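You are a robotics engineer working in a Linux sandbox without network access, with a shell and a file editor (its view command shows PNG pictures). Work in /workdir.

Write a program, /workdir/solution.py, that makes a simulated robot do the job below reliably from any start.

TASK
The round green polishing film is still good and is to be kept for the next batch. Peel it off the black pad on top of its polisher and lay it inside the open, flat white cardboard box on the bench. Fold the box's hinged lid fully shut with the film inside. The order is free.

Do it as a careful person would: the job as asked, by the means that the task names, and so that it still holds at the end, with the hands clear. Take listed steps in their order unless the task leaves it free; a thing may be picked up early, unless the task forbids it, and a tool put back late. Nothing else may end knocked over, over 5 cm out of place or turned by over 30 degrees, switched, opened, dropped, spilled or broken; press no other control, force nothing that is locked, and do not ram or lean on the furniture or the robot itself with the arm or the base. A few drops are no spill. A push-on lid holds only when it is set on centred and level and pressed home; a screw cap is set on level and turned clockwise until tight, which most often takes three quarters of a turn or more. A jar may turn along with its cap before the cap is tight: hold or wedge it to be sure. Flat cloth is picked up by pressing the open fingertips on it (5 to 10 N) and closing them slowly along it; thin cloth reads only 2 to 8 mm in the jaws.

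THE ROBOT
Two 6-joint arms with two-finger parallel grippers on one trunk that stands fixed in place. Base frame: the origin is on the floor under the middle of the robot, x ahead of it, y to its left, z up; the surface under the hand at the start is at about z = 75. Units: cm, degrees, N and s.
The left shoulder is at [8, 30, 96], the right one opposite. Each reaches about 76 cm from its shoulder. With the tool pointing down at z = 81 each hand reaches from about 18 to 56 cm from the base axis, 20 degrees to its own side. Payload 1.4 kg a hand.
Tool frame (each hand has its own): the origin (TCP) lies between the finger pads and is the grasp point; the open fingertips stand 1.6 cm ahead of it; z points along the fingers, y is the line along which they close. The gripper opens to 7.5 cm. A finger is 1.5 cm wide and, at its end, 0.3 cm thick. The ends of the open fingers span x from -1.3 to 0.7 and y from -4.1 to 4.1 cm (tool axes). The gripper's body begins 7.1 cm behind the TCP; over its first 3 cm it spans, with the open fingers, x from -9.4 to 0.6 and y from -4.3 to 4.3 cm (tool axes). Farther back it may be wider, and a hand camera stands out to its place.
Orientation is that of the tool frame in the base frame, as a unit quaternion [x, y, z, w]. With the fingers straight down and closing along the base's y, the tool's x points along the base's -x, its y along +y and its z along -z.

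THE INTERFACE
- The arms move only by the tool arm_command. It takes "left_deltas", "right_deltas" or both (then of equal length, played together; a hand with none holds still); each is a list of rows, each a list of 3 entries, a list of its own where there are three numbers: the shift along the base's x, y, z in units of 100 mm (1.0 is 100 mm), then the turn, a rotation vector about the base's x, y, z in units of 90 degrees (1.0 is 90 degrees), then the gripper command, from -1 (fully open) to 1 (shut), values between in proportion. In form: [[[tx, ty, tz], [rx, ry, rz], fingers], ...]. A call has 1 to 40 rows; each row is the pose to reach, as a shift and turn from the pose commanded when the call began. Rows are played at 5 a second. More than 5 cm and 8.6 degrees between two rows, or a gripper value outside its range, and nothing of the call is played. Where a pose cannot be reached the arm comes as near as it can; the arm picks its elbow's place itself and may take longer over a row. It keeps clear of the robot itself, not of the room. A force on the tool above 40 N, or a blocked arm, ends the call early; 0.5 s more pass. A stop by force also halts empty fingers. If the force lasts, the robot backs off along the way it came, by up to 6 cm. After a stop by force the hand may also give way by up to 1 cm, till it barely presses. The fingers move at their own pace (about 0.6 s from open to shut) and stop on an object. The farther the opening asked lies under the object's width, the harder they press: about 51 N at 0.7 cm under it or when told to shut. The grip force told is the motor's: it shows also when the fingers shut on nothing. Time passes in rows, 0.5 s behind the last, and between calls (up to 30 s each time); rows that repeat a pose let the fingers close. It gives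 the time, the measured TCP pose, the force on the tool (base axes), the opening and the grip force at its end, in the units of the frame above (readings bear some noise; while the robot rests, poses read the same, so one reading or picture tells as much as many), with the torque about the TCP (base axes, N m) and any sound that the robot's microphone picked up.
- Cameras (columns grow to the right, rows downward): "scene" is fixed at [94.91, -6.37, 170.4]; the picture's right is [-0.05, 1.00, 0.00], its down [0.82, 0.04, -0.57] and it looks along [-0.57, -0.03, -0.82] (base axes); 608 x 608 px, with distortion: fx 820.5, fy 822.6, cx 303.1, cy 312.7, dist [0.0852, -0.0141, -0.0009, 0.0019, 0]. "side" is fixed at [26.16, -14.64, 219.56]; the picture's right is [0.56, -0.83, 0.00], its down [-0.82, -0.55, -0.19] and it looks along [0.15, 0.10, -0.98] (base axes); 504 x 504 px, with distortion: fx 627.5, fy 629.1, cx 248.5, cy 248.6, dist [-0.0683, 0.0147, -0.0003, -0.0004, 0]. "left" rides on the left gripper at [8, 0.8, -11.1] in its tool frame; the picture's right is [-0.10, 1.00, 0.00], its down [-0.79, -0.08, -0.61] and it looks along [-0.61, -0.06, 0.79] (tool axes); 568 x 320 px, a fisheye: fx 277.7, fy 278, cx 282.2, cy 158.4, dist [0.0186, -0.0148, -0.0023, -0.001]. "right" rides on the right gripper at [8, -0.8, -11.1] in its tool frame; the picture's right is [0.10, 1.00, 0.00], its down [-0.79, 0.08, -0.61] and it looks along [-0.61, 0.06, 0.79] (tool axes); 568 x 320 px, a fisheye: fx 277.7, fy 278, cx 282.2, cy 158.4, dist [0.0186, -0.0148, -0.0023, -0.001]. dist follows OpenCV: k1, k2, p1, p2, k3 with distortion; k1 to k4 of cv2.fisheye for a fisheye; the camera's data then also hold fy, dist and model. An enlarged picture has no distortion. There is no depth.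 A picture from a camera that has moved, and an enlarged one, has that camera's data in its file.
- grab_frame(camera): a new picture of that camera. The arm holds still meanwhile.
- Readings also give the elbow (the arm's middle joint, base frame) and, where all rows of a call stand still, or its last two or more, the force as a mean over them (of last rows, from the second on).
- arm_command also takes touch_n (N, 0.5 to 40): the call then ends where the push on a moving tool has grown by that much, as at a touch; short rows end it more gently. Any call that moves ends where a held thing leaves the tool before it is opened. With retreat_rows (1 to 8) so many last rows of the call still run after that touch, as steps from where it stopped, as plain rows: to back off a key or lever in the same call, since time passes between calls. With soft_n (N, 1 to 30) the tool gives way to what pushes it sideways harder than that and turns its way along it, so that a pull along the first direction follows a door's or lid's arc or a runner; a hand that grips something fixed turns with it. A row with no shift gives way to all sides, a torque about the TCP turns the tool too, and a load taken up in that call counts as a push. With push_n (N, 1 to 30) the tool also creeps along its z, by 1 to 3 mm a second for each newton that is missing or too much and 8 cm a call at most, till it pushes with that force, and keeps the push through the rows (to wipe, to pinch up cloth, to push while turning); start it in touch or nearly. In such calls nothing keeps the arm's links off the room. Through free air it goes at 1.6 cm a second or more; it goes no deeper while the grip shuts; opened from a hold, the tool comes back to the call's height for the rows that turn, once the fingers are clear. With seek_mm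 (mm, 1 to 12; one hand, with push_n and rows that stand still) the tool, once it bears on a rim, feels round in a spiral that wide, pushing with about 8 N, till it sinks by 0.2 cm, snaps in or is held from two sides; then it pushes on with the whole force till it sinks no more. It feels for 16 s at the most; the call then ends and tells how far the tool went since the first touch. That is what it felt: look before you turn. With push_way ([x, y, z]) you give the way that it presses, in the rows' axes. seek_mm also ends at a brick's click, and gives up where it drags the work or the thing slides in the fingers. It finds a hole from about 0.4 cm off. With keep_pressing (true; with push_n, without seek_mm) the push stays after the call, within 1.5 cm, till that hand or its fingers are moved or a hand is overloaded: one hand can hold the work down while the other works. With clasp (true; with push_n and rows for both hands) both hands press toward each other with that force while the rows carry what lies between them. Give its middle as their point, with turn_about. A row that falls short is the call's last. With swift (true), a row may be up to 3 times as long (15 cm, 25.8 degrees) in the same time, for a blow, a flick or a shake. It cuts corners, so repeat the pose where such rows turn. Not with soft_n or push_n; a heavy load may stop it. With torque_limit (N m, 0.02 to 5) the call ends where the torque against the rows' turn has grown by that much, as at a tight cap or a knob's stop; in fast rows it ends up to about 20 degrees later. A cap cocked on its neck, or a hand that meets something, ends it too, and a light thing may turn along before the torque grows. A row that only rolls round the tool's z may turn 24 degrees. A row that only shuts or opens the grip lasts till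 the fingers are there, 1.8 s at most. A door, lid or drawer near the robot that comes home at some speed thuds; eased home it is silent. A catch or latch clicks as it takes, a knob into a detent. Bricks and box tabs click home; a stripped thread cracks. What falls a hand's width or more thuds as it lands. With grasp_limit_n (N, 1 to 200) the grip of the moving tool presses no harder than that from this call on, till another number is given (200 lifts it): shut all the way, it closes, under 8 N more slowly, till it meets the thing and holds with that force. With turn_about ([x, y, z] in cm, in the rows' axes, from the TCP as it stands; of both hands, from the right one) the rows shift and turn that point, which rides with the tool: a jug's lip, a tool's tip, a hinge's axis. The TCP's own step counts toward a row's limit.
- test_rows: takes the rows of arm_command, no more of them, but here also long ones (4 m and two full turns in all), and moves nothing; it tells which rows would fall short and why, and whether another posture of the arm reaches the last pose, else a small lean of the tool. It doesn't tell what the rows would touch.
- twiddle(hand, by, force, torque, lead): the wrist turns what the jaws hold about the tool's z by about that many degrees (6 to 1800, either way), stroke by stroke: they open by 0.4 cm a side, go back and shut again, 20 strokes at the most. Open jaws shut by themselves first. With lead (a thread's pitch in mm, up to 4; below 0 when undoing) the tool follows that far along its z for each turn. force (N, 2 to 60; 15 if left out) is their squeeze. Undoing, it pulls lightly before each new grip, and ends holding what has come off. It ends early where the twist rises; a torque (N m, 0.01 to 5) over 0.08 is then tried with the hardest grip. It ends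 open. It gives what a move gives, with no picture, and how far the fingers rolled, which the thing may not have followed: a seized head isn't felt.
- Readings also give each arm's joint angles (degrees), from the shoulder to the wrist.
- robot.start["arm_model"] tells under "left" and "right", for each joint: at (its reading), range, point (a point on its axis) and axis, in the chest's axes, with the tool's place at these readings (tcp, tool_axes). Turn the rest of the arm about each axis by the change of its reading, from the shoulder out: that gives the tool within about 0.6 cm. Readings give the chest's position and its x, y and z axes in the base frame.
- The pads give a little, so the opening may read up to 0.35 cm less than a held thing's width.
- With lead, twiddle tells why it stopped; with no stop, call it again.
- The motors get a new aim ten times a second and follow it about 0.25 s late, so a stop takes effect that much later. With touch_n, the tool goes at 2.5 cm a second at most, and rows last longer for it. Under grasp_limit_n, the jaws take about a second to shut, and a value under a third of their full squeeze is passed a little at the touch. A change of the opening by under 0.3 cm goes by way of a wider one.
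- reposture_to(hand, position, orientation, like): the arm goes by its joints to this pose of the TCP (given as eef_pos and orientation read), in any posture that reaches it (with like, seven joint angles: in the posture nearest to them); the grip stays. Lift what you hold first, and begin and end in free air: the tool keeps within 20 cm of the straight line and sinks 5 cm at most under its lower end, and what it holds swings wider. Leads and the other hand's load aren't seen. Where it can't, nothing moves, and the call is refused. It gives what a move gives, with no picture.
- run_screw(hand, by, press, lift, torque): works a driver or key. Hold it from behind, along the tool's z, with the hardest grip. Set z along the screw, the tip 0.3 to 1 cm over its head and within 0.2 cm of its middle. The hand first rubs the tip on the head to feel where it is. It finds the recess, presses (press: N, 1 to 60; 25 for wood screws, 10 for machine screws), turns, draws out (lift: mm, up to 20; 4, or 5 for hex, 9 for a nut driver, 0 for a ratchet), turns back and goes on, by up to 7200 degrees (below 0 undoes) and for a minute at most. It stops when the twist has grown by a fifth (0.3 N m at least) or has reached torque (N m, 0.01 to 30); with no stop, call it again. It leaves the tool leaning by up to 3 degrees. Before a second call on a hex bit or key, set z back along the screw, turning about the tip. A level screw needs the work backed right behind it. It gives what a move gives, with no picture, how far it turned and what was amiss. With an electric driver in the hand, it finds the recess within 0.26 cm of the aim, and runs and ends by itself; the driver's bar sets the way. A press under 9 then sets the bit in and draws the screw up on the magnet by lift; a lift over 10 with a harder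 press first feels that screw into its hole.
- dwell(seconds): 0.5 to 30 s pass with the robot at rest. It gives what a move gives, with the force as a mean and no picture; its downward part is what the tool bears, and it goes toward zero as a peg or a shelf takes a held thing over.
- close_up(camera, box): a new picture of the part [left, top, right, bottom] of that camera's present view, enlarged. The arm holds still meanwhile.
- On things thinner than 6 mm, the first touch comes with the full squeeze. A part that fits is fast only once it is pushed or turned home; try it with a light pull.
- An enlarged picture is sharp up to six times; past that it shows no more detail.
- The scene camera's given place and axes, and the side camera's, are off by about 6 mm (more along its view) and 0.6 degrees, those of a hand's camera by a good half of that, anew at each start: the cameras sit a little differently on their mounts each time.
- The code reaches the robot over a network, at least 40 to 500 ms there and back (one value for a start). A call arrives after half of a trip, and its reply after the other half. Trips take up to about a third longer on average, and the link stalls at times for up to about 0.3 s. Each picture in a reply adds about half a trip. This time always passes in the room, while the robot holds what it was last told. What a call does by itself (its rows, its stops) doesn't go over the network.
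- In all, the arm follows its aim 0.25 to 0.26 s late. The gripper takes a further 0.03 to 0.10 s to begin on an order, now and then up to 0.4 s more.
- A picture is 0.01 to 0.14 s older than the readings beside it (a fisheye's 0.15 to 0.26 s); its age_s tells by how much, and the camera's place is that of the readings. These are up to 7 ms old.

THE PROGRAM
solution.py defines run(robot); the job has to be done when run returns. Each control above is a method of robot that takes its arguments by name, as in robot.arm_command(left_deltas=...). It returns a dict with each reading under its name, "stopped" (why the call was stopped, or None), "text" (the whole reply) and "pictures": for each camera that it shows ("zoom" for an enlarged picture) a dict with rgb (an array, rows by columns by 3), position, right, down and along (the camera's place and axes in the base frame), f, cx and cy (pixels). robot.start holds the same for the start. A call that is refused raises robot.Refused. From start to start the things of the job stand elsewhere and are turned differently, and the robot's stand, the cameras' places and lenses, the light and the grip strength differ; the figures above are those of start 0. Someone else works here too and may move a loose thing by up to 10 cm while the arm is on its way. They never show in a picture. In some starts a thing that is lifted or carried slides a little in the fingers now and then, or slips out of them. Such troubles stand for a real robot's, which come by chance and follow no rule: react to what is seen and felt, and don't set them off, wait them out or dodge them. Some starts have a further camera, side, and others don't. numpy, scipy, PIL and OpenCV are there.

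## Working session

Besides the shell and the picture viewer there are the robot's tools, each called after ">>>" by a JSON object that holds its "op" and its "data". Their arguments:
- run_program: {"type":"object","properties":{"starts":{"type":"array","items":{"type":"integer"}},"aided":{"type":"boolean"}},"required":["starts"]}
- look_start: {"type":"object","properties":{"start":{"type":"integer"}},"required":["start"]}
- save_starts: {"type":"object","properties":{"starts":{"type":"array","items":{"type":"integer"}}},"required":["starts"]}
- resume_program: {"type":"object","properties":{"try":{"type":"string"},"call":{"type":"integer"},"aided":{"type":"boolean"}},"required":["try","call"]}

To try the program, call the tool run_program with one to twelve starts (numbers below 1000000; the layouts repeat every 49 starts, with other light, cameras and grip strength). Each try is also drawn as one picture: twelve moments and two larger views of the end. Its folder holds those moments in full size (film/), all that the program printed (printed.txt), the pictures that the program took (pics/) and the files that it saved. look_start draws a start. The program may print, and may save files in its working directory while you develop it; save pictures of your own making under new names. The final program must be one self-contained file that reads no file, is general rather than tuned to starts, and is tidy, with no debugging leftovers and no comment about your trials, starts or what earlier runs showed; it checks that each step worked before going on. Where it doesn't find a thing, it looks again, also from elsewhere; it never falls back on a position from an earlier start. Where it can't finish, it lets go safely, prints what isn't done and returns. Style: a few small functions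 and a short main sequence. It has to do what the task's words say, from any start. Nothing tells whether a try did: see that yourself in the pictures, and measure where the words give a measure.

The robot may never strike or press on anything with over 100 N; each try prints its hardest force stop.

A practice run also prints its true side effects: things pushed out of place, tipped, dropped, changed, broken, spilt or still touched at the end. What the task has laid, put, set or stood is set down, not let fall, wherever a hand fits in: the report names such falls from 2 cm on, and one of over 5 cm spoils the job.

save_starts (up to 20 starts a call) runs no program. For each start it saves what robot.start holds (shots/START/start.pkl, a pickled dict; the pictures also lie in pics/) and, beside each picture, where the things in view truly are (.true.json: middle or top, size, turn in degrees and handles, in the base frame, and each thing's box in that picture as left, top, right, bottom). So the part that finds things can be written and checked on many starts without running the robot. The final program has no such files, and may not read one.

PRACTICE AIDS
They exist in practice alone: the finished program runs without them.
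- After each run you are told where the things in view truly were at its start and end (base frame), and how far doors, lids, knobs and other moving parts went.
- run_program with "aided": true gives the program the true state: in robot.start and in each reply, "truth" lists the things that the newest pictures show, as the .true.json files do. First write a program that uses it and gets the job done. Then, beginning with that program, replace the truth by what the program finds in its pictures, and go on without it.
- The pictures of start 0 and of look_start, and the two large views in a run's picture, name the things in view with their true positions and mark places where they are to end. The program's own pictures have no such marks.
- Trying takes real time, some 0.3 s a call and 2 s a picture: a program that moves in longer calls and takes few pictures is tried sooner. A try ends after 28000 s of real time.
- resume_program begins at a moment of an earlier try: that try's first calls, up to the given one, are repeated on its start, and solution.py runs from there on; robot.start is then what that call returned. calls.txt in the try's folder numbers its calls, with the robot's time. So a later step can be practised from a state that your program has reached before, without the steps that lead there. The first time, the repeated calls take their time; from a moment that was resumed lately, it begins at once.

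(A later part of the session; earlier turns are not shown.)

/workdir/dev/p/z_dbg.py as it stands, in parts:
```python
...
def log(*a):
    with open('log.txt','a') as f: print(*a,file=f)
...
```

>>> {"op": "run_program", "data": {"starts": [0,16,19,13], "aided": true}}

```text
start 0: the program ran to its end; ended at 342 s after 133 calls; force stops 0; side effects: none; picture: runs/016_start0/film.png
truly, at the start (base frame, cm): polishing film middle [71.8, -6.9, 101.9]; lapping film box middle [44.7, -15.1, 75.7], turned -11.0 degrees; film box lid middle [46.7, -4.2, 82.3], turned to 125.0 degrees (shut 0.0, open 125.0); start key middle [55.4, 36.2, 87.0], slid to -0.0 (shut 0.0, open 0.1); waste water tub middle [51.0, -38.5, 80.0], turned -90.0 degrees; mains switch middle [53.4, 33.4, 78.5], turned to 12.0 degrees (shut -12.0, open 12.0); clear key middle [55.4, 38.4, 87.0], slid to -0.0 (shut 0.0, open 0.1); short-tailed cable coil middle [37.4, 42.3, 76.1], turned -90.0 degrees; down key middle [55.4, 42.9, 87.0], slid to -0.0 (shut 0.0, open 0.1); up key middle [55.4, 45.1, 87.0], slid to -0.0 (shut 0.0, open 0.1); mains switch middle [53.9, -15.2, 78.5], turned to 12.0 degrees (shut -12.0, open 12.0); mode key middle [55.4, 47.4, 87.0], slid to -0.0 (shut 0.0, open 0.1); start key middle [55.9, -12.5, 87.0], slid to -0.0 (shut 0.0, open 0.1); bottle cap middle [56.3, 11.7, 90.2], turned -70.0 degrees; masking tape roll middle [59.4, 22.3, 76.0], turned -60.0 degrees; front right clamp lever middle [59.7, 32.4, 104.3], turned to 112.0 degrees (shut 0.0, open 115.0)
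truly, at the end (base frame, cm): polishing film middle [46.1, -15.7, 75.5]; lapping film box middle [45.7, -16.0, 75.7], turned -6.0 degrees; film box lid middle [45.7, -16.1, 76.5], turned to -0.0 degrees (shut 0.0, open 125.0); front right clamp lever middle [61.9, -17.9, 104.3], turned to 0.0 degrees (shut 0.0, open 115.0); start key middle [55.9, -12.5, 87.0], slid to -0.0 (shut 0.0, open 0.1); clear key middle [55.9, -10.3, 87.0], slid to -0.0 (shut 0.0, open 0.1); jog key middle [56.0, -8.0, 87.0], slid to -0.0 (shut 0.0, open 0.1); down key middle [56.0, -5.8, 87.0], slid to -0.0 (shut 0.0, open 0.1); up key middle [56.0, -3.5, 87.0], slid to -0.0 (shut 0.0, open 0.1); mains switch middle [53.9, -15.2, 78.5], turned to 12.0 degrees (shut -12.0, open 12.0); short-tailed cable coil middle [37.4, 42.3, 76.1], turned -90.0 degrees; platen crank middle [71.1, -7.2, 100.0], turned to -0.0 degrees (shut 0.0, open 360.0); mode key middle [56.1, -1.3, 87.0], slid to -0.0 (shut 0.0, open 0.1); rubber polishing pad middle [71.8, -7.0, 101.6], turned -90.0 degrees; platen middle [71.8, -6.9, 100.8], turned to 0.0 degrees (shut 0.0, open 360.0); front left clamp lever middle [61.4, 3.6, 104.3], turned to 0.0 degrees (shut 0.0, open 115.0)
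truly, parts that move: film box lid turns from 0 (shut) to 125 (open) degrees: 125 at the start, -0 to 125 on the way, -0 at the end; start key slides from 0 (shut) to 1 (open) mm: -0 at the start, -0 to -0 on the way, -0 at the end; mains switch turns from -12 (shut) to 12 (open) degrees: 12 at the start, 12 to 12 on the way, 12 at the end; clear key slides from 0 (shut) to 1 (open) mm: -0 at the start, -0 to -0 on the way, -0 at the end; down key slides from 0 (shut) to 1 (open) mm: -0 at the start, -0 to -0 on the way, -0 at the end; up key slides from 0 (shut) to 1 (open) mm: -0 at the start, -0 to -0 on the way, -0 at the end; mains switch turns from -12 (shut) to 12 (open) degrees: 12 at the start, 12 to 12 on the way, 12 at the end; mode key slides from 0 (shut) to 1 (open) mm: -0 at the start, -0 to -0 on the way, -0 at the end

start 16: the program ran to its end; ended at 224 s after 103 calls; force stops 0; side effects: none; picture: runs/016_start16/film.png
truly, at the start (base frame, cm): polishing film middle [76.9, 24.6, 101.9]; lapping film box middle [54.0, 3.7, 75.7], turned 141.0 degrees; film box lid middle [47.0, -4.9, 82.3], turned to 125.0 degrees (shut 0.0, open 125.0); bottle cap middle [52.8, 26.9, 90.2], turned -25.0 degrees; start key middle [34.8, 43.5, 87.0], slid to -0.0 (shut 0.0, open 0.1); mains switch middle [35.4, 40.2, 78.5], turned to 12.0 degrees (shut -12.0, open 12.0); water bottle middle [52.8, 26.9, 82.8], turned -25.0 degrees; masking tape roll middle [47.4, 36.6, 76.0], turned -15.0 degrees; clear key middle [33.2, 45.1, 87.0], slid to -0.0 (shut 0.0, open 0.1); jog key middle [31.6, 46.7, 87.0], slid to -0.0 (shut 0.0, open 0.1); down key middle [30.1, 48.3, 87.0], slid to -0.0 (shut 0.0, open 0.1); front right clamp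 lever middle [40.5, 43.9, 104.3], turned to 112.0 degrees (shut 0.0, open 115.0); mode key middle [26.9, 51.4, 87.0], slid to -0.0 (shut 0.0, open 0.1); mode key middle [61.8, 17.5, 87.0], slid to -0.0 (shut 0.0, open 0.1); short-tailed cable coil middle [17.7, 35.1, 76.1], turned -45.0 degrees; rubber polishing pad middle [60.2, 45.6, 81.5], turned -48.0 degrees
truly, at the end (base frame, cm): polishing film middle [54.9, 4.0, 75.4]; lapping film box middle [54.5, 4.0, 75.7], turned 139.0 degrees; film box lid middle [54.6, 4.1, 76.5], turned to -0.0 degrees (shut 0.0, open 125.0); front left clamp lever middle [62.1, 24.8, 104.3], turned to 0.0 degrees (shut 0.0, open 115.0); bottle cap middle [52.8, 26.9, 90.2], turned -25.0 degrees; mode key middle [61.8, 17.5, 87.0], slid to -0.0 (shut 0.0, open 0.1); up key middle [63.3, 15.9, 87.0], slid to -0.0 (shut 0.0, open 0.1); down key middle [64.9, 14.3, 87.0], slid to -0.0 (shut 0.0, open 0.1); jog key middle [66.5, 12.7, 87.0], slid to -0.0 (shut 0.0, open 0.1); water bottle middle [52.8, 26.9, 82.8], turned -25.0 degrees; clear key middle [68.0, 11.1, 87.0], slid to -0.0 (shut 0.0, open 0.1); start key middle [69.6, 9.5, 87.0], slid to -0.0 (shut 0.0, open 0.1); rubber polishing pad middle [76.9, 24.7, 101.6], turned -45.0 degrees; front right clamp lever middle [77.6, 9.9, 104.3], turned to 0.0 degrees (shut 0.0, open 115.0); platen middle [76.9, 24.6, 100.8], turned to -0.0 degrees (shut 0.0, open 360.0); front right clamp lever middle [40.5, 43.9, 104.3], turned to 112.0 degrees (shut 0.0, open 115.0)
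truly, parts that move: film box lid turns from 0 (shut) to 125 (open) degrees: 125 at the start, -0 to 125 on the way, -0 at the end; start key slides from 0 (shut) to 1 (open) mm: -0 at the start, -0 to -0 on the way, -0 at the end; mains switch turns from -12 (shut) to 12 (open) degrees: 12 at the start, 12 to 12 on the way, 12 at the end; clear key slides from 0 (shut) to 1 (open) mm: -0 at the start, -0 to -0 on the way, -0 at the end; jog key slides from 0 (shut) to 1 (open) mm: -0 at the start, -0 to -0 on the way, -0 at the end; down key slides from 0 (shut) to 1 (open) mm: -0 at the start, -0 to -0 on the way, -0 at the end; front right clamp lever turns from 0 (shut) to 115 (open) degrees: 112 at the start, 0 to 112 on the way, 0 at the end; mode key slides from 0 (shut) to 1 (open) mm: -0 at the start, -0 to -0 on the way, -0 at the end

start 19: the program ran to its end; ended at 219 s after 113 calls; force stops 0; side effects: film box bench was pushed out of place; picture: runs/016_start19/film.png
truly, at the start (base frame, cm): polishing film middle [74.1, -27.4, 101.9]; lapping film box middle [58.7, -1.4, 75.7], turned 33.0 degrees; film box lid middle [52.6, 7.8, 82.3], turned to 125.0 degrees (shut 0.0, open 125.0); waste water tub middle [37.1, -35.0, 80.0], turned -135.0 degrees; mains switch middle [55.6, -20.6, 78.5], turned to 12.0 degrees (shut -12.0, open 12.0); start key middle [59.0, -20.1, 87.0], slid to -0.0 (shut 0.0, open 0.1); clear key middle [60.6, -18.5, 87.0], slid to -0.0 (shut 0.0, open 0.1); bottle cap middle [39.2, -54.1, 90.2], turned -115.0 degrees; front right clamp lever middle [59.4, -28.1, 104.3], turned to 0.0 degrees (shut 0.0, open 115.0); water bottle middle [39.2, -54.1, 82.8], turned -115.0 degrees; jog key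 middle [62.2, -17.0, 87.0], slid to -0.0 (shut 0.0, open 0.1); lint-free wipe middle [53.8, -47.1, 75.1]; down key middle [63.8, -15.4, 87.0], slid to -0.0 (shut 0.0, open 0.1); up key middle [65.4, -13.8, 87.0], slid to -0.0 (shut 0.0, open 0.1); mode key middle [67.0, -12.3, 87.0], slid to -0.0 (shut 0.0, open 0.1); second fibre polisher middle [71.7, -25.3, 91.2], turned -136.0 degrees
truly, at the end (base frame, cm): polishing film middle [63.3, 0.9, 75.4]; lapping film box middle [63.5, 0.6, 75.7], turned 29.0 degrees; film box lid middle [63.5, 0.5, 76.7], turned to 2.0 degrees (shut 0.0, open 125.0); front right clamp lever middle [59.4, -28.1, 104.3], turned to 0.0 degrees (shut 0.0, open 115.0); start key middle [59.0, -20.1, 87.0], slid to -0.0 (shut 0.0, open 0.1); clear key middle [60.6, -18.5, 87.0], slid to -0.0 (shut 0.0, open 0.1); jog key middle [62.2, -17.0, 87.0], slid to -0.0 (shut 0.0, open 0.1); down key middle [63.8, -15.4, 87.0], slid to -0.0 (shut 0.0, open 0.1); up key middle [65.4, -13.8, 87.0], slid to -0.0 (shut 0.0, open 0.1); mode key middle [67.0, -12.3, 87.0], slid to -0.0 (shut 0.0, open 0.1); front left clamp lever middle [74.3, -12.6, 104.3], turned to 0.0 degrees (shut 0.0, open 115.0); mains switch middle [55.6, -20.6, 78.5], turned to 12.0 degrees (shut -12.0, open 12.0); platen crank middle [73.4, -27.1, 100.0], turned to -0.0 degrees (shut 0.0, open 360.0); rubber polishing pad middle [74.1, -27.4, 101.6], turned -135.0 degrees; platen middle [74.1, -27.4, 100.8], turned to 0.0 degrees (shut 0.0, open 360.0); second fibre polisher middle [71.7, -25.3, 91.2], turned -136.0 degrees
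truly, parts that move: film box lid turns from 0 (shut) to 125 (open) degrees: 125 at the start, 2 to 125 on the way, 2 at the end; mains switch turns from -12 (shut) to 12 (open) degrees: 12 at the start, 12 to 12 on the way, 12 at the end; start key slides from 0 (shut) to 1 (open) mm: -0 at the start, -0 to -0 on the way, -0 at the end; clear key slides from 0 (shut) to 1 (open) mm: -0 at the start, -0 to -0 on the way, -0 at the end; front right clamp lever turns from 0 (shut) to 115 (open) degrees: 0 at the start, 0 to 0 on the way, 0 at the end; jog key slides from 0 (shut) to 1 (open) mm: -0 at the start, -0 to -0 on the way, -0 at the end; down key slides from 0 (shut) to 1 (open) mm: -0 at the start, -0 to -0 on the way, -0 at the end; up key slides from 0 (shut) to 1 (open) mm: -0 at the start, -0 to -0 on the way, -0 at the end

start 13: the program ran to its end; ended at 206 s after 98 calls; force stops 0; side effects: none; picture: runs/016_start13/film.png
truly, at the start (base frame, cm): polishing film middle [71.8, 3.1, 101.9]; lapping film box middle [43.9, 6.2, 75.7], turned 83.0 degrees; film box lid middle [32.9, 7.5, 82.3], turned to 125.0 degrees (shut 0.0, open 125.0); waste water tub middle [51.0, -28.5, 80.0], turned -90.0 degrees; bottle cap middle [56.3, 21.7, 90.2], turned -70.0 degrees; water bottle middle [56.3, 21.7, 82.8], turned -70.0 degrees; mains switch middle [53.4, 43.4, 78.5], turned to 12.0 degrees (shut -12.0, open 12.0); start key middle [55.4, 46.2, 87.0], slid to -0.0 (shut 0.0, open 0.1); masking tape roll middle [59.4, 32.3, 76.0], turned -60.0 degrees; clear key middle [55.4, 48.4, 87.0], slid to -0.0 (shut 0.0, open 0.1); short-tailed cable coil middle [37.4, 52.3, 76.1], turned -90.0 degrees; jog key middle [55.4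, 50.6, 87.0], slid to -0.0 (shut 0.0, open 0.1); mode key middle [56.1, 8.7, 87.0], slid to -0.0 (shut 0.0, open 0.1); down key middle [55.4, 52.9, 87.0], slid to -0.0 (shut 0.0, open 0.1); front right clamp lever middle [59.7, 42.4, 104.3], turned to 112.0 degrees (shut 0.0, open 115.0); bottle cap middle [66.0, -40.5, 90.2], turned -70.0 degrees
truly, at the end (base frame, cm): polishing film middle [44.2, 5.9, 75.5]; lapping film box middle [43.9, 6.2, 75.7], turned 83.0 degrees; film box lid middle [44.0, 6.2, 76.5], turned to -0.0 degrees (shut 0.0, open 125.0); front left clamp lever middle [61.4, 13.6, 104.3], turned to 0.0 degrees (shut 0.0, open 115.0); bottle cap middle [56.3, 21.7, 90.2], turned -70.0 degrees; mode key middle [56.1, 8.7, 87.0], slid to -0.0 (shut 0.0, open 0.1); up key middle [56.0, 6.5, 87.0], slid to -0.0 (shut 0.0, open 0.1); down key middle [56.0, 4.2, 87.0], slid to -0.0 (shut 0.0, open 0.1); jog key middle [56.0, 2.0, 87.0], slid to -0.0 (shut 0.0, open 0.1); clear key middle [55.9, -0.3, 87.0], slid to -0.0 (shut 0.0, open 0.1); start key middle [55.9, -2.5, 87.0], slid to -0.0 (shut 0.0, open 0.1); water bottle middle [56.3, 21.7, 82.8], turned -70.0 degrees; front right clamp lever middle [61.9, -7.9, 104.3], turned to 0.0 degrees (shut 0.0, open 115.0); rubber polishing pad middle [71.8, 3.1, 101.6], turned -90.0 degrees; platen middle [71.8, 3.1, 100.8], turned to -0.0 degrees (shut 0.0, open 360.0); second fibre polisher middle [68.6, 2.8, 91.2], turned -91.0 degrees
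truly, parts that move: film box lid turns from 0 (shut) to 125 (open) degrees: 125 at the start, -0 to 125 on the way, -0 at the end; mains switch turns from -12 (shut) to 12 (open) degrees: 12 at the start, 12 to 12 on the way, 12 at the end; start key slides from 0 (shut) to 1 (open) mm: -0 at the start, -0 to -0 on the way, -0 at the end; clear key slides from 0 (shut) to 1 (open) mm: -0 at the start, -0 to -0 on the way, -0 at the end; jog key slides from 0 (shut) to 1 (open) mm: -0 at the start, -0 to -0 on the way, -0 at the end; mode key slides from 0 (shut) to 1 (open) mm: -0 at the start, -0 to -0 on the way, -0 at the end; down key slides from 0 (shut) to 1 (open) mm: -0 at the start, -0 to -0 on the way, -0 at the end; front right clamp lever turns from 0 (shut) to 115 (open) degrees: 112 at the start, 0 to 112 on the way, 0 at the end
```

```bash
cd /workdir/runs; cat > /workdir/dev/lg.sh <<'E'
#!/bin/bash
# short log
grep -v "find_disc\|lid_vote\|fit_film\|fit_box\|offsets\|rest:\|find_mount:\|run:\|look_at_pad:\|look_down:" /workdir/runs/$1/log.txt | sed 's/ tilt \[0. 0.\]//g; s/ tilt 0 / /; s/  */ /g; s/TRUE/T/' | cut -c1-${2:-190}
E
chmod +x /workdir/dev/lg.sh; /workdir/dev/lg.sh 016_start19
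```

```text
T film [74.1, -27.4, 101.9] top 101.9 box [58.7, -1.4, 75.7] yaw 33.0 hinge 124 lid 125.0
 #3 find_pad -> <[ 73.52 -27.19 101.79] yaw -45.8> T film [74.1, -27.4, 101.9] top 101.9 box [58.7, -1.4, 75.7] yaw 33.0 hinge 124 lid 125.0
 #10 fit_fingers -> <[-0.24 -0.16 0.08] yaw 0.2 tilt [-0.2 -0.5]> clear 0.68 [0.69 0.69 0.65 0.68] 
 #22 on_bench -> <[58.98 -1.08 74.99] yaw 123.8> T film [74.1, -27.4, 101.9] top 101.9 box [58.7, -1.4, 75.7] yaw 33.0 hinge 124 lid 125.0
 #22 find_box -> <[58.98 -1.08 74.99] yaw 123.8> T film [74.1, -27.4, 101.9] top 101.9 box [58.7, -1.4, 75.7] yaw 33.0 hinge 124 lid 125.0
 #26 sight_film -> <[ 74.41 -27.61 102.12] yaw -0.1 tilt [-0.1 0.5]> T film [74.1, -27.4, 101.9] top 101.9 box [58.7, -1.4, 75.7] yaw 33.0 hinge 124 lid 125.0
 choose pen 2.00 reach 3.1 clear 2.6 heading 44 tilt 78 q [-11. 37. 37. 111. -53. -17.]
 #29 sight_film -> <[ 73.89 -27.16 102.04] yaw 0.6 tilt [ 0. -0.]> T film [74.1, -27.4, 101.9] top 101.9 box [58.7, -1.4, 75.7] yaw 33.0 hinge 124 lid 125.0
#30 slide_film:570 r t 62.4 cmd [ 66.93 -33.99 110.57] lag [-0.22 0.23 0.27] dR [-0.5 -0.4 -0. ] w 0.0 F [-12.3 5.4 -5.4]
#31 slide_film:571 r t 65.2 cmd [ 71.23 -29.81 103.07] lag [-0.25 -0.13 0.45] dR [-0.2 -0.3 0.1] w 0.0 F [-3.9 -0.1 0.4]
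#32 slide_film:572 r t 71.5 cmd [ 67.64 -33.29 100.07] lag [0.91 1.11 3.17] dR [-1.5 -6.8 1.8] w 0.0 F [13.3 -0.6 4.5]
#33 slide_film:573 r t 74.1 cmd [ 68.22 -32.74 104.57] lag [-0.21 0.25 0.38] dR [-0.3 -0.9 0.5] w 0.0 F [-6.6 2.6 -1.4]
#34 slide_film:574 r t 76.3 cmd [ 66.93 -33.99 110.57] lag [-0.13 0.15 0.48] dR [-0.2 -0.7 -0.2] w 0.0 F [-6.8 3.1 -2.9]
 #37 sight_film -> <[ 70.83 -29.01 102.09] yaw -1.4 tilt [-0.6 -0.3]> T film [71.1, -29.6, 101.9] top 101.9 box [58.7, -1.4, 75.7] yaw 33.0 hinge 124 lid 125.0
 #37 slide_film -> <[ 70.83 -29.01 102.09] yaw -1.4 tilt [-0.6 -0.3]> T film [71.1, -29.6, 101.9] top 101.9 box [58.7, -1.4, 75.7] yaw 33.0 hinge 124 lid 125.0
 choose pen 1.00 reach 9.4 clear 2.2 heading 30 tilt 72 q [-16. 51. 64. 103. -44. 72.]
#38 peel_film:588 r t 92.2 cmd [ 58.38 -36.29 112.74] lag [-0.1 0.19 0.21] dR [-0.3 -0.2 0.2] w 0.0 F [ 2.4 -2.1 1.9]
#39 peel_film:589 r t 94.3 cmd [ 61.4 -34.53 106.74] lag [-0.2 -0.11 0.76] dR [-0.2 -0.9 0.2] w 0.0 F [ 1.1 -0.6 3. ]
 #41 sight_film -> <[ 70.84 -28.51 102.16] yaw 0.3 tilt [-0.9 0.3]> T film [71.1, -29.6, 101.9] top 101.9 box [58.7, -1.4, 75.7] yaw 33.0 hinge 124 lid 125.0
#42 peel_film:592+ r t 97.4 cmd [ 62.71 -33.27 102.81] lag [-0.18 -0.1 0.73] dR [-0.2 -0.7 0. ] w 2.25 F [-4.5 1.2 1.1]
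#43 peel_film:592+ r t 98.4 cmd [ 62.89 -33.17 102.08] lag [-0.19 -0.14 0.45] dR [-0.2 -0.4 0.2] w 2.25 F [-2.3 -0.1 0.6]
#44 peel_film:592+ r t 99.2 cmd [ 62.9 -33.13 102.36] lag [-0.2 -0.1 0.2] dR [-0.3 -0.2 0.3] w 2.25 F [ 0.5 -0.7 -0.6]
#45 peel_film:592+ r t 100.1 cmd [ 62.91 -33.17 102.6 ] lag [-0.1 -0.06 -0.06] dR [-0.4 0.1 0.1] w 2.25 F [-1. -0.3 0.2]
#46 peel_film:593+ r t 101.9 cmd [ 65.3 -31.76 102.81] lag [-0.19 -0.17 0.43] dR [-0.2 -0.6 -0. ] w 2.25 F [-11.2 2.9 0. ]
#47 peel_film:593+ r t 102.7 cmd [ 65.49 -31.59 102.38] lag [-0.22 -0.19 0.41] dR [-0.3 -0.7 -0. ] w 2.25 F [-3.3 1.2 0.8]
#48 peel_film:595 r t 104.6 cmd [ 65.49 -31.59 102.38] lag [-0.21 -0.18 0.4 ] dR [-0.1 -0.7 -0. ] w 0.14 F [-3.5 0.5 0.1]
 snap T film [71.0, -29.5, 102.0] top 102.3 box [58.7, -1.4, 75.7] yaw 33.0 hinge 124 lid 125.0
#51 peel_film:596 r t 107.3 cmd [ 65.49 -31.59 106.38] lag [ 0.05 -0.17 -1.04] dR [0.2 0.5 0.1] w 0.14 F [-0.9 -1. -1.7]
#52 peel_film:597 r t 110.1 cmd [ 58.38 -36.29 112.74] lag [ 0.38 0.03 -0.37] dR [-0.1 0.3 -0. ] w 0.14 F [ 4. -0.6 1.3]
 #52 peel_film -> True T film [63.4, -34.4, 108.4] top 112.0 box [58.7, -1.4, 75.7] yaw 33.0 hinge 124 lid 125.0
 #66 on_bench -> <[58.25 -0.87 74.99] yaw 123.8> T film [52.1, -15.9, 98.3] top 103.9 box [58.7, -1.4, 75.7] yaw 33.0 hinge 124 lid 125.0
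 #66 find_box -> <[58.25 -0.87 74.99] yaw 123.8> T film [52.1, -15.9, 98.3] top 103.9 box [58.7, -1.4, 75.7] yaw 33.0 hinge 124 lid 125.0
 choose pen 0.00 reach 6.7 clear 2.5 heading 34 tilt 40 q [ 33. 56. 71. 125. -0. -90.]
#67 lay_film:619 r t 136.0 cmd [55.77 -2.52 92.66] lag [ 0. -0.36 0.24] dR [ 0.1 -0. -0.5] w 0.14 F [-9.1 -4.7 -1.4]
#68 lay_film:621+ r t 139.2 cmd [55.77 -2.52 86.66] lag [ 0.22 -0.07 0.81] dR [ 0.5 -0.6 -0.5] w 0.14 F [-0.7 0.5 1.8]
#69 lay_film:621+ r t 140.2 cmd [55.55 -2.45 85.85] lag [ 0.32 -0.07 0.91] dR [ 0.8 -0.8 -0.5] w 0.14 F [-0.3 -0.6 1.7]
 #71 on_bench -> <[58.34 -0.53 75.07] yaw 123.4> T film [59.4, -1.2, 80.9] top 86.1 box [58.7, -1.4, 75.7] yaw 33.0 hinge 124 lid 125.0
#72 lay_film:621+ r t 141.9 cmd [55.86 -2.17 84.74] lag [ 0.3 -0.07 0.7 ] dR [ 0.6 -0.4 -0.4] w 0.14 F [-1.6 -1.6 0.6]
#73 lay_film:621+ r t 142.9 cmd [55.56 -2.1 84.04] lag [0.28 0.04 0.92] dR [ 0.9 -0.5 -0.6] w 0.14 F [0.6 0. 2.3]
#74 lay_film:621+ r t 143.8 cmd [55.57 -2.21 83.82] lag [0.24 0.07 0.71] dR [ 0.8 -0.3 -0.8] w 0.14 F [0.2 1. 1.6]
#75 lay_film:621+ r t 144.6 cmd [55.62 -2.25 84.03] lag [ 0.31 -0. 0.57] dR [ 0.6 -0.3 -0.4] w 0.14 F [4.4 3.7 1.3]
 #77 on_bench -> <[58.38 -0.53 75.08] yaw 123.2> T film [59.8, -0.5, 79.4] top 84.2 box [58.7, -1.4, 75.7] yaw 33.0 hinge 124 lid 125.0 inbox [ 0.13 -1.42 3.7 ]
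#78 lay_film:621+ r t 147.1 cmd [55.33 -2.53 81. ] lag [0.18 0.2 0.76] dR [ 0.2 -0.4 0. ] w 0.14 F [-0.5 -0.2 1.6]
#79 lay_film:621+ r t 148.1 cmd [55.15 -2.73 80.25] lag [0.17 0.16 0.71] dR [ 0.4 -0.8 -0. ] w 0.14 F [1.1 0.4 1.5]
 #81 on_bench -> <[58.38 -0.53 74.87] yaw 122.9> T film [59.3, -0.9, 76.6] top 80.7 box [58.7, -1.4, 75.7] yaw 33.0 hinge 124 lid 125.0 inbox [ 0.08 -0.78 0.9 ]
#82 lay_film:621+ r t 150.4 cmd [54.56 -3.01 78.1 ] lag [0.21 0.13 0.83] dR [ 0.5 -0.6 0.1] w 0.14 F [0.7 0.2 0.9]
#83 lay_film:621+ r t 151.4 cmd [54.35 -3.14 77.27] lag [0.11 0.16 0.63] dR [ 0.5 -0.5 0. ] w 0.14 F [-1.9 -0.9 2.6]
#84 lay_film:621+ r t 152.2 cmd [54.45 -3.17 77.47] lag [0.08 0.11 0.42] dR [ 0.5 -0.4 -0.1] w 0.14 F [-4. -1.6 2.2]
#85 lay_film:621+ r t 153.0 cmd [54.48 -3.12 77.67] lag [0. 0.1 0.25] dR [ 0.4 -0.4 -0.2] w 0.14 F [-1.7 -0.4 -0.1]
 #87 on_bench -> <[58.37 -0.55 74.98] yaw 122.7> T film [59.5, -0.7, 76.2] top 77.6 box [58.7, -1.4, 75.7] yaw 33.0 hinge 124 lid 125.0 inbox [ 0.13 -1.05 0.5 ]
#88 lay_film:627+ r t 154.7 cmd [54.54 -3.02 78.21] lag [-0.13 -0. -0.29] dR [-0.2 0.2 -0.1] w 0.14 F [ 0.6 -0.1 -1.7]
#89 lay_film:627+ r t 155.5 cmd [54.67 -3.02 78.49] lag [-0.25 0. -0.54] dR [-0.4 0.4 -0.2] w 0.14 F [ 0.8 0.8 -2.6]
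#90 lay_film:627+ r t 156.3 cmd [54.79 -3.02 78.75] lag [-0.27 0.03 -0.69] dR [-0.2 0.5 -0. ] w 0.14 F [-1.6 0.1 -1.4]
#91 lay_film:627+ r t 157.2 cmd [54.81 -3.05 78.9 ] lag [-0.25 0.09 -0.64] dR [0. 0.4 0.1] w 0.14 F [ 2.2 1.4 -1.8]
#92 lay_film:628 r t 158.9 cmd [54.81 -3.05 78.9 ] lag [-0.25 0.08 -0.64] dR [0. 0.4 0.1] w 2.06 F [ 1.3 1.6 -2.9]
 snap T film [59.0, -1.1, 75.9] top 77.9 box [58.7, -1.4, 75.7] yaw 33.0 hinge 124 lid 125.0 inbox [ 0.08 -0.42 0.2 ]
#95 lay_film:629 r t 161.7 cmd [52.9 -4.28 81.56] lag [ 0.04 0.19 -0.41] dR [0.3 0.1 0.1] w 2.06 F [ 3.4 1.6 -2.4]
#96 lay_film:630 r t 163.7 cmd [55.87 -2.16 86.65] lag [-0.17 0.01 -0.28] dR [0.1 0.2 0.2] w 2.06 F [-3.6 -1.9 -0.8]
#97 lay_film:631 r t 165.5 cmd [55.87 -2.16 86.65] lag [-0.21 -0.04 -0.3 ] dR [0. 0.3 0.2] w 0.0 F [-2.5 -1.3 -1.3]
 snap T film [58.9, -1.1, 75.4] top 75.7 box [58.7, -1.4, 75.7] yaw 33.0 hinge 124 lid 125.0 inbox [ 0.14 -0.33 -0.3 ]
 #99 lay_film -> <[58.37 -0.55 74.98] yaw 122.7> T film [58.9, -1.1, 75.4] top 75.7 box [58.7, -1.4, 75.7] yaw 33.0 hinge 124 lid 125.0 inbox [ 0.14 -0.33 -0.3 ]
 #101 on_bench -> <[58.24 -0.7 75.11] yaw 122.7> T film [58.9, -1.1, 75.4] top 75.7 box [58.7, -1.4, 75.7] yaw 33.0 hinge 124 lid 125.0 inbox [ 0.14 -0.33 -0.3 ]
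 #101 film_offset -> <[58.24 -0.7 75.11] yaw 122.7> [ 0.17 -0.34 0.44] T film [58.9, -1.1, 75.4] top 75.7 box [58.7, -1.4, 75.7] yaw 33.0 hinge 124 lid 125.0 inbox [ 0.14 -0.33 -0.3 ]
 choose pen 0.52 reach 0.0 clear 3.0 heading -12 tilt 20 q [ 54. 21. 0. 193. 18. -25.]
#102 fold_lid:661 r t 171.2 cmd [ 55.87 -2.18 100. ] lag [-0.05 -0.04 -1.02] dR [-0.4 0.8 0.3] w 0.0 F [-0.2 -0.2 -3.2]
#103 fold_lid:662 r t 178.4 cmd [40.71 5.89 91.75] lag [-0.01 -0.01 -0.17] dR [0.1 0. 0.3] w 0.0 F [3.9 5.9 1.5]
#104 fold_lid:663 r t 182.3 cmd [49.14 12.73 86.25] lag [-5.39 -6.41 -2.06] dR [-0.3 0. 0.1] w 0.0 F [ 4.9 6.4 -1.2]
#106 fold_lid:664 r t 196.3 cmd [60.41 -4.79 78.62] lag [-2.98 -1.68 0.31] dR [-0.4 -0. -0.1] w 0.0 F [-1.2 -0.4 2.3]
#107 fold_lid:665 r t 201.5 cmd [60.41 -4.79 77.52] lag [-2.78 -1.62 0.33] dR [-0.3 -0.3 -0.1] w 0.0 F [-2.4 0.2 0.5]
#108 fold_lid:666 r t 205.6 cmd [60.41 -4.79 84.62] lag [-3.78 -2.25 -2.06] dR [-1. 0.9 -0.2] w 0.0 F [ 0.2 0.6 -2.1]
#109 fold_lid:667 r t 208.6 cmd [60.41 -4.79 94.62] lag [-5.71 -3.55 -3.64] dR [-1. 1. -0.] w 0.0 F [ 0.3 1.2 -3.3]
 #109 fold_lid -> None T film [63.3, 0.9, 75.4] top 75.7 box [63.5, 0.6, 75.7] yaw 29.0 hinge 119 lid 2.0 inbox [ 0.36 0.03 -0.3 ]
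END T film [63.3, 0.9, 75.4] top 75.7 box [63.5, 0.6, 75.7] yaw 29.0 hinge 119 lid 2.0 inbox [ 0.36 0.03 -0.3 ]
```

View /workdir/runs/016_start19/film.png

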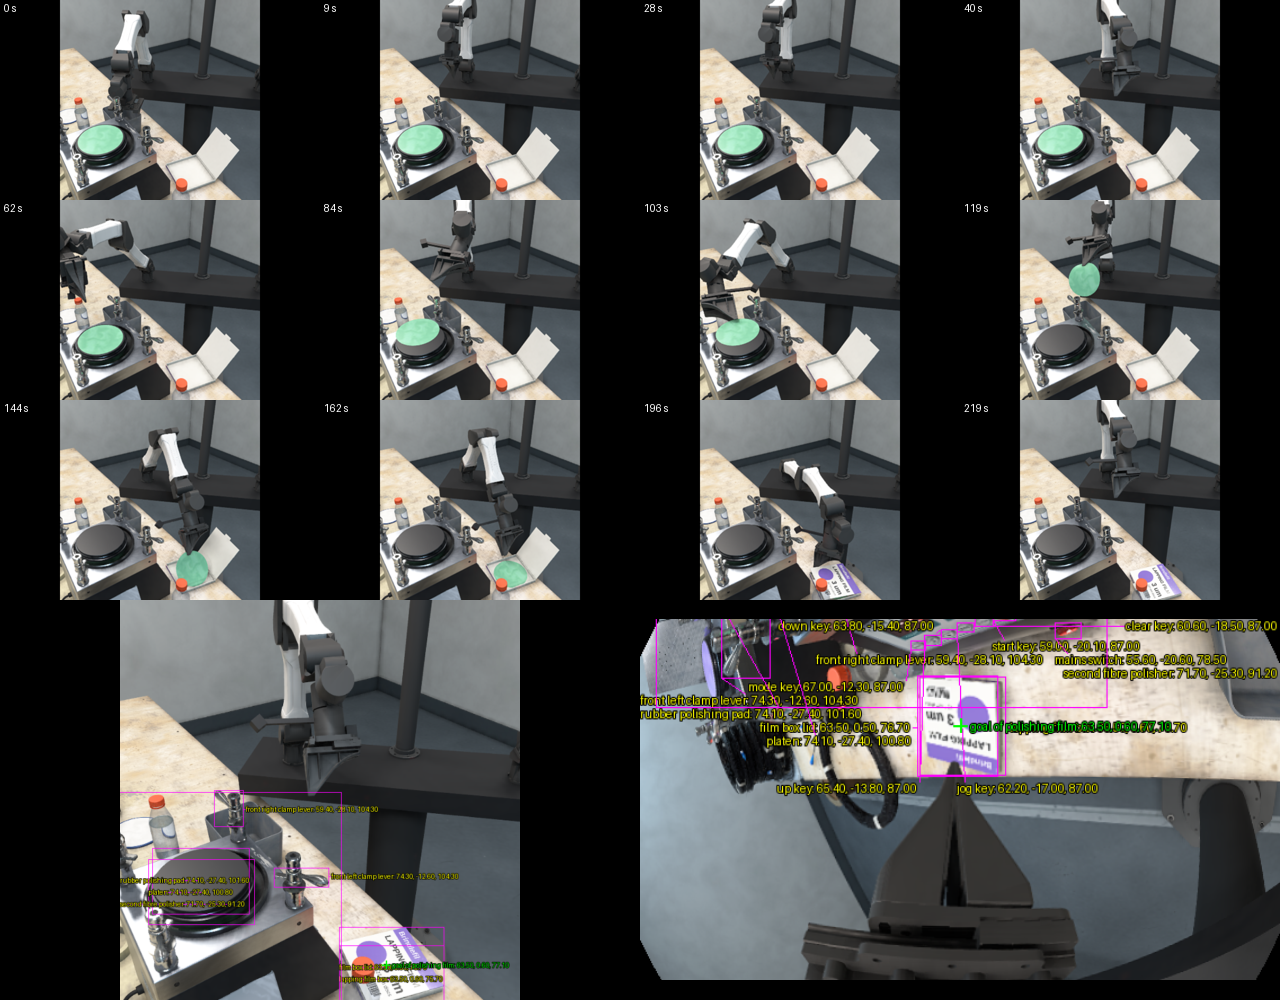

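```bash
cd /workdir/runs; for s in 0 16 13; do echo == $s; /workdir/dev/lg.sh 016_start$s 170 | grep -v "lay_film:\|on_bench\|find_box\|peel_film:5\(88\|89\|92\|96\|97\)\|slide_film:57[0134]\|slide_film ->\|lay_film ->\|fold_lid:66[1267]\|END" | sed 's/sight_film -> \(<[^]]*\]\).*T film \([^]]*\]\).*/film \1 T \2/; s/snap T film \(.*top [0-9.]*\).*lid 125.0/snap \1/'; done
```

```text
== 0
T film [71.8, -6.9, 101.9] top 101.9 box [44.7, -15.1, 75.7] yaw -11.0 hinge 79 lid 125.0
 #3 find_pad -> <[ 71.86 -6.44 101.97] yaw -0.6> T film [71.8, -6.9, 101.9] top 101.9 box [44.7, -15.1, 75.7] yaw -11.0 hinge 79 lid 125.0
 #10 fit_fingers -> <[-0.44 0.38 0.05] yaw -0.2 tilt [-0.6 -0. ]> clear 0.78 [0.81 0.77 0.79 0.77] 
 #18 film <[72.63 -7.86 99.97] T [71.8, -6.9, 101.9]
 choose pen 1.83 reach 3.1 clear 3.4 heading -1 tilt 66 q [ 27. 43. 39. 121. 25. 12.]
 #21 film <[ 72.92 -6.15 102.22] T [71.8, -6.9, 101.9]
#24 slide_film:572 r t 72.3 cmd [ 64.14 -6.16 100.55] lag [1.63 0.16 3.5 ] dR [ 3.5 -6.7 -0.5] w 0.0 F [7.1 1.8 4.1]
 #29 film <[ 72.63 -6.21 102.23] T [71.5, -7.1, 101.9]
#32 slide_film:572 r t 98.2 cmd [ 64.14 -6.16 100.15] lag [1.77 0.31 3.89] dR [ 3.6 -6.9 -0.7] w 0.0 F [7. 3. 3.5]
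 #37 film <[ 72.19 -6.24 102.23] T [71.1, -7.1, 101.9]
#40 slide_film:572 r t 124.0 cmd [ 64.14 -6.16 100.15] lag [1.65 0.2 3.87] dR [ 3.7 -6.9 -0.4] w 0.0 F [8.4 4. 3.9]
 #45 film <[ 71.4 -6.34 102.26] T [70.4, -7.3, 101.9]
#48 slide_film:572 r t 150.4 cmd [ 64.14 -6.16 100.15] lag [1.64 0.35 3.88] dR [ 3.8 -6.9 -0.5] w 0.0 F [6.9 1.9 3.7]
 #53 film <[ 70.89 -6.26 102.23] T [69.8, -7.3, 101.9]
#56 slide_film:572 r t 176.1 cmd [ 64.14 -6.16 100.15] lag [1.73 0.22 3.88] dR [ 3.6 -6.9 -0.5] w 0.0 F [6.8 3.2 3.6]
 #61 film <[ 69.8 -6.62 102.28] T [68.8, -7.5, 101.9]
#64 slide_film:572 r t 201.4 cmd [ 64.66 -6.17 100.15] lag [1.53 0.36 3.91] dR [ 3.6 -6.9 -0.3] w 0.0 F [9.5 3. 4.7]
 #69 film <[ 69.49 -6.71 102.26] T [68.4, -7.7, 101.9]
 choose pen 0.00 reach 8.8 clear 2.2 heading 7 tilt 72 q [ 31. 56. 73. 92. 22. -82.]
 #73 film <[ 69.69 -6.58 102.29] T [68.4, -7.7, 101.9]
#78 peel_film:593+ r t 229.8 cmd [ 63.33 -7.41 102.93] lag [-0.36 0.05 0. ] dR [ 0.3 -0.3 -0.2] w 2.2 F [-5.8 -1.6 -1.6]
#79 peel_film:593+ r t 231.0 cmd [ 63.68 -7.46 102.93] lag [-0.29 0.05 0.33] dR [ 0.5 -0.5 -0.1] w 2.2 F [-2.7 -1.3 1.9]
#80 peel_film:593+ r t 232.3 cmd [ 63.61 -7.46 102.6 ] lag [-0.23 0.08 0.53] dR [ 0.5 -0.6 -0.1] w 2.2 F [-2.9 0.2 1.9]
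#81 peel_film:593+ r t 233.6 cmd [ 63.55 -7.49 102.4 ] lag [-0.16 0.11 0.64] dR [ 0.4 -0.8 -0. ] w 2.2 F [-1.3 -0.5 1.3]
#82 peel_film:595 r t 235.7 cmd [ 63.55 -7.49 102.4 ] lag [-0.15 0.11 0.63] dR [ 0.4 -0.8 -0. ] w 0.13 F [-1.5 -0.5 0.8]
 snap [68.3, -7.6, 102.2] top 102.8
 #86 peel_film -> True T film [59.6, -8.6, 108.6] top 112.3 box [44.7, -15.1, 75.7] yaw -11.0 hinge 79 lid 125.0
 choose pen 0.65 reach 11.6 clear 3.4 heading 4 tilt 30 q [ 32. 78. 93. 137. 14. -65.]
 snap [45.7, -14.6, 75.9] top 78.3 inbox [ 0.37 -0.45 0.2 ]
 snap [45.6, -14.6, 75.5] top 76.2 inbox [ 0.36 -0.35 -0.2 ]
 #122 film_offset -> <[ 47.13 -14.26 75. ] yaw 81.7> [ 0.36 -0.37 0.46] T film [45.6, -14.6, 75.5] top 76.2 box [45.2, -14.9, 75.7] yaw -9.0 hinge 81 lid 125.0 inbox [ 0.
 choose pen 2.06 reach 3.6 clear 4.1 heading 37 tilt 20 q [ 47. 47. 40. 168. 4. -80.]
#125 fold_lid:663 r t 315.1 cmd [45.01 1.66 86.14] lag [-0.02 0.47 -0.27] dR [-0. -0.1 0.1] w 0.0 F [4.9 6.8 0.7]
#127 fold_lid:664 r t 327.9 cmd [ 42.01 -18.96 78.51] lag [0.19 0.23 0.38] dR [-0.1 -0.6 -0.1] w 0.0 F [-0.3 1.2 3. ]
 !! None ['heard: thud']
#128 fold_lid:665 r t 330.5 cmd [ 42.01 -18.96 77.41] lag [0.38 0.22 0.94] dR [ 0.2 -1.2 -0. ] w 0.0 F [-0.6 1.2 5.9]
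 #130 fold_lid -> None T film [46.1, -15.7, 75.5] top 76.2 box [45.7, -16.0, 75.7] yaw -6.0 hinge 83 lid -0.0 inbox [ 0.34 -0.36 -0.2 ]
== 16
T film [76.9, 24.6, 101.9] top 101.9 box [54.0, 3.7, 75.7] yaw 141.0 hinge -129 lid 125.0
 #3 find_pad -> <[ 77.34 25.35 101.13] yaw 45.1> T film [76.9, 24.6, 101.9] top 101.9 box [54.0, 3.7, 75.7] yaw 141.0 hinge -129 lid 125.0
 #10 fit_fingers -> <[ 0.3 -0.32 0.07] yaw 0.3 tilt [-0. -0.4]> clear 0.76 [0.73 0.78 0.78 0.74] 
 #26 film <[ 76.83 25.17 101.98] T [76.9, 24.6, 101.9]
 choose pen 2.18 reach 2.9 clear 2.3 heading -30 tilt 72 q [ 6. 38. 35. 115. 34. 13.]
 #29 film <[ 76.97 25.06 101.68] T [76.9, 24.6, 101.9]
#32 slide_film:572 l t 72.8 cmd [70.49 31.17 99.83] lag [ 0.95 -0.9 2.74] dR [ 0.2 -5.2 -1.2] w 0.0 F [ 7.9 -1.1 3. ]
 #37 film <[ 74.85 26.57 101.69] T [74.8, 26.2, 101.9]
#40 slide_film:572 l t 99.0 cmd [71.17 30.48 99.83] lag [ 0.98 -0.79 2.73] dR [ 0.5 -5.7 -0.7] w 0.0 F [ 9.6 -0.5 4.1]
 #45 film <[ 73.35 27.23 101.6 ] T [73.3, 26.9, 101.9]
 choose pen 1.00 reach 10.0 clear 2.2 heading -27 tilt 72 q [ 13. 48. 61. 100. 38. -75.]
 #49 film <[ 73.74 27.53 101.34] T [73.3, 26.9, 101.9]
#52 peel_film:593+ l t 127.8 cmd [ 68.04 30.48 101.98] lag [-0.19 0.06 0.36] dR [ 0.4 -0.6 -0.1] w 2.16 F [-8.8 -0.4 -1.5]
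#53 peel_film:593+ l t 128.7 cmd [ 68.23 30.42 101.62] lag [-0.15 0.1 0.31] dR [ 0.7 -0.8 -0.2] w 2.16 F [-6.4 -1. -0.8]
#54 peel_film:595 l t 130.6 cmd [ 68.23 30.42 101.62] lag [-0.12 0.11 0.38] dR [ 0.6 -0.7 -0.1] w 0.13 F [-6.4 -0.4 0.3]
 snap [73.3, 27.0, 102.0] top 102.4
 #58 peel_film -> True T film [65.2, 30.5, 108.9] top 112.2 box [54.0, 3.7, 75.7] yaw 141.0 hinge -129 lid 125.0
 choose pen 0.00 reach 6.2 clear 2.7 heading -39 tilt 40 q [-31. 67. 88. 118. 5. 96.]
 snap [54.4, 3.6, 75.8] top 77.4 inbox [-0.18 0.37 0.1 ]
 snap [54.4, 3.6, 75.4] top 75.6 inbox [-0.18 0.37 -0.3 ]
 #92 film_offset -> <[53.29 3.72 75.12] yaw -128.4> [-0.12 0.34 0.45] T film [54.4, 3.6, 75.4] top 75.6 box [54.0, 3.7, 75.7] yaw 140.0 hinge -129 lid 125.0 inbox [-0.18 
 choose pen 1.76 reach 6.8 clear 4.3 heading -38 tilt 35 q [-51. 52. 48. 149. -7. -10.]
#95 fold_lid:663 l t 197.4 cmd [42.73 -8.12 86.06] lag [-0.19 -0.11 -0.28] dR [0.3 0.3 0.1] w 0.0 F [ 1.4 -3.5 0.4]
#97 fold_lid:664 l t 209.6 cmd [55.68 8.21 78.43] lag [ 0.2 -0.25 0.73] dR [-0.2 -0.5 0.3] w 0.0 F [-2.1 0.5 1.7]
 !! None ['heard: thud']
#98 fold_lid:665 l t 211.9 cmd [55.68 8.21 77.33] lag [ 0.36 -0.24 1.22] dR [-0.5 -0.9 0.3] w 0.0 F [-0.4 -1.2 4.6]
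 #100 fold_lid -> None T film [54.9, 4.0, 75.4] top 75.6 box [54.5, 4.0, 75.7] yaw 139.0 hinge -130 lid -0.0 inbox [-0.26 0.3 -0.3 ]
== 13
T film [71.8, 3.1, 101.9] top 101.9 box [43.9, 6.2, 75.7] yaw 83.0 hinge 173 lid 125.0
 #3 find_pad -> <[ 71.47 2.09 101.84] yaw 0.2> T film [71.8, 3.1, 101.9] top 101.9 box [43.9, 6.2, 75.7] yaw 83.0 hinge 173 lid 125.0
 #10 fit_fingers -> <[-0.05 0.04 0.41] yaw -0.3 tilt [-0.2 -0.2]> clear 0.77 [0.75 0.77 0.76 0.78] 
 #18 film <[ 72.78 3.23 100.54] T [71.8, 3.1, 101.9]
 choose pen 1.93 reach 3.4 clear 3.2 heading 0 tilt 72 q [-31. 40. 39. 112. -30. -11.]
 #21 film <[ 72.1 1.86 101.61] T [71.8, 3.1, 101.9]
#24 slide_film:572 l t 64.7 cmd [63.31 1.98 99.81] lag [1.35 0.05 3.24] dR [-3.4 -5.7 0.8] w 0.0 F [ 9. -3.1 2.8]
 #29 film <[ 69.99 2.08 101.68] T [69.7, 3.2, 101.9]
#32 slide_film:572 l t 87.9 cmd [64. 1.98 99.81] lag [ 1.26 -0.09 3.24] dR [-3.6 -5.6 0.2] w 0.0 F [ 5.4 -1.4 3.2]
 #37 film <[ 68.29 2.56 101.64] T [68.1, 3.7, 101.9]
 choose pen 0.00 reach 9.8 clear 2.2 heading -8 tilt 72 q [-36. 53. 70. 93. -26. 81.]
 #41 film <[ 68.23 2.44 101.73] T [68.1, 3.7, 101.9]
#44 peel_film:593+ l t 109.8 cmd [ 61.88 3.38 102.37] lag [-0.31 0.05 0.27] dR [-0.3 -0.2 0.1] w 2.17 F [-4.4 2.7 -0.6]
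#45 peel_film:593+ l t 110.7 cmd [ 62.19 3.33 102.1 ] lag [-0.44 0.04 0.12] dR [-0.3 -0.2 0.2] w 2.17 F [-5.6 2.8 -0.3]
#46 peel_film:593+ l t 111.6 cmd [ 62.32 3.34 102.25] lag [-0.32 -0.09 0.29] dR [-0.7 -0.3 -0.1] w 2.17 F [-5.7 2.6 -2.3]
#47 peel_film:593+ l t 112.5 cmd [ 62.19 3.48 102.08] lag [-0.21 -0.11 0.36] dR [-0.7 -0.4 -0.1] w 2.17 F [-6.9 4.4 -0.7]
#48 peel_film:595 l t 114.3 cmd [ 62.19 3.48 102.08] lag [-0.2 -0.11 0.46] dR [-0.8 -0.5 -0.2] w 0.14 F [-0.3 0.2 0.9]
 snap [68.1, 3.7, 101.9] top 102.4
 #52 peel_film -> True T film [59.4, 4.9, 108.4] top 112.1 box [43.9, 6.2, 75.7] yaw 83.0 hinge 173 lid 125.0
 choose pen 0.80 reach 7.1 clear 2.0 heading -7 tilt 20 q [-41. 60. 62. 161. -11. 58.]
 snap [44.4, 5.9, 76.3] top 79.5 inbox [-0.53 0.24 0.6 ]
 snap [44.2, 5.9, 75.5] top 76.0 inbox [-0.33 0.26 -0.2 ]
 #87 film_offset -> <[43.86 5.71 74.96] yaw 172.3> [-0.29 0.27 0.58] T film [44.2, 5.9, 75.5] top 76.0 box [43.9, 6.2, 75.7] yaw 83.0 hinge 173 lid 125.0 inbox [-0.33 0.2
 choose pen 0.00 reach 7.2 clear 3.9 heading -8 tilt 20 q [-64. 91. 98. 161. -16. 36.]
#90 fold_lid:663 l t 180.1 cmd [27.63 7.91 86.1 ] lag [-0.28 0.26 -0. ] dR [ 0.2 -0.1 -0.1] w 0.0 F [-5.1 4.2 0.9]
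#92 fold_lid:664 l t 192.2 cmd [48.28 5.11 78.47] lag [-0.14 -0.07 0.47] dR [ 0. -0.3 0.2] w 0.0 F [-2.6 1.6 0.6]
#93 fold_lid:665 l t 194.5 cmd [48.28 5.11 77.37] lag [ 0.06 -0.14 1.31] dR [-0.3 -0.7 0.4] w 0.0 F [-2.9 0.4 4.7]
 #95 fold_lid -> None T film [44.2, 5.9, 75.5] top 76.0 box [43.9, 6.2, 75.7] yaw 83.0 hinge 173 lid -0.0 inbox [-0.33 0.26 -0.2 ]
```

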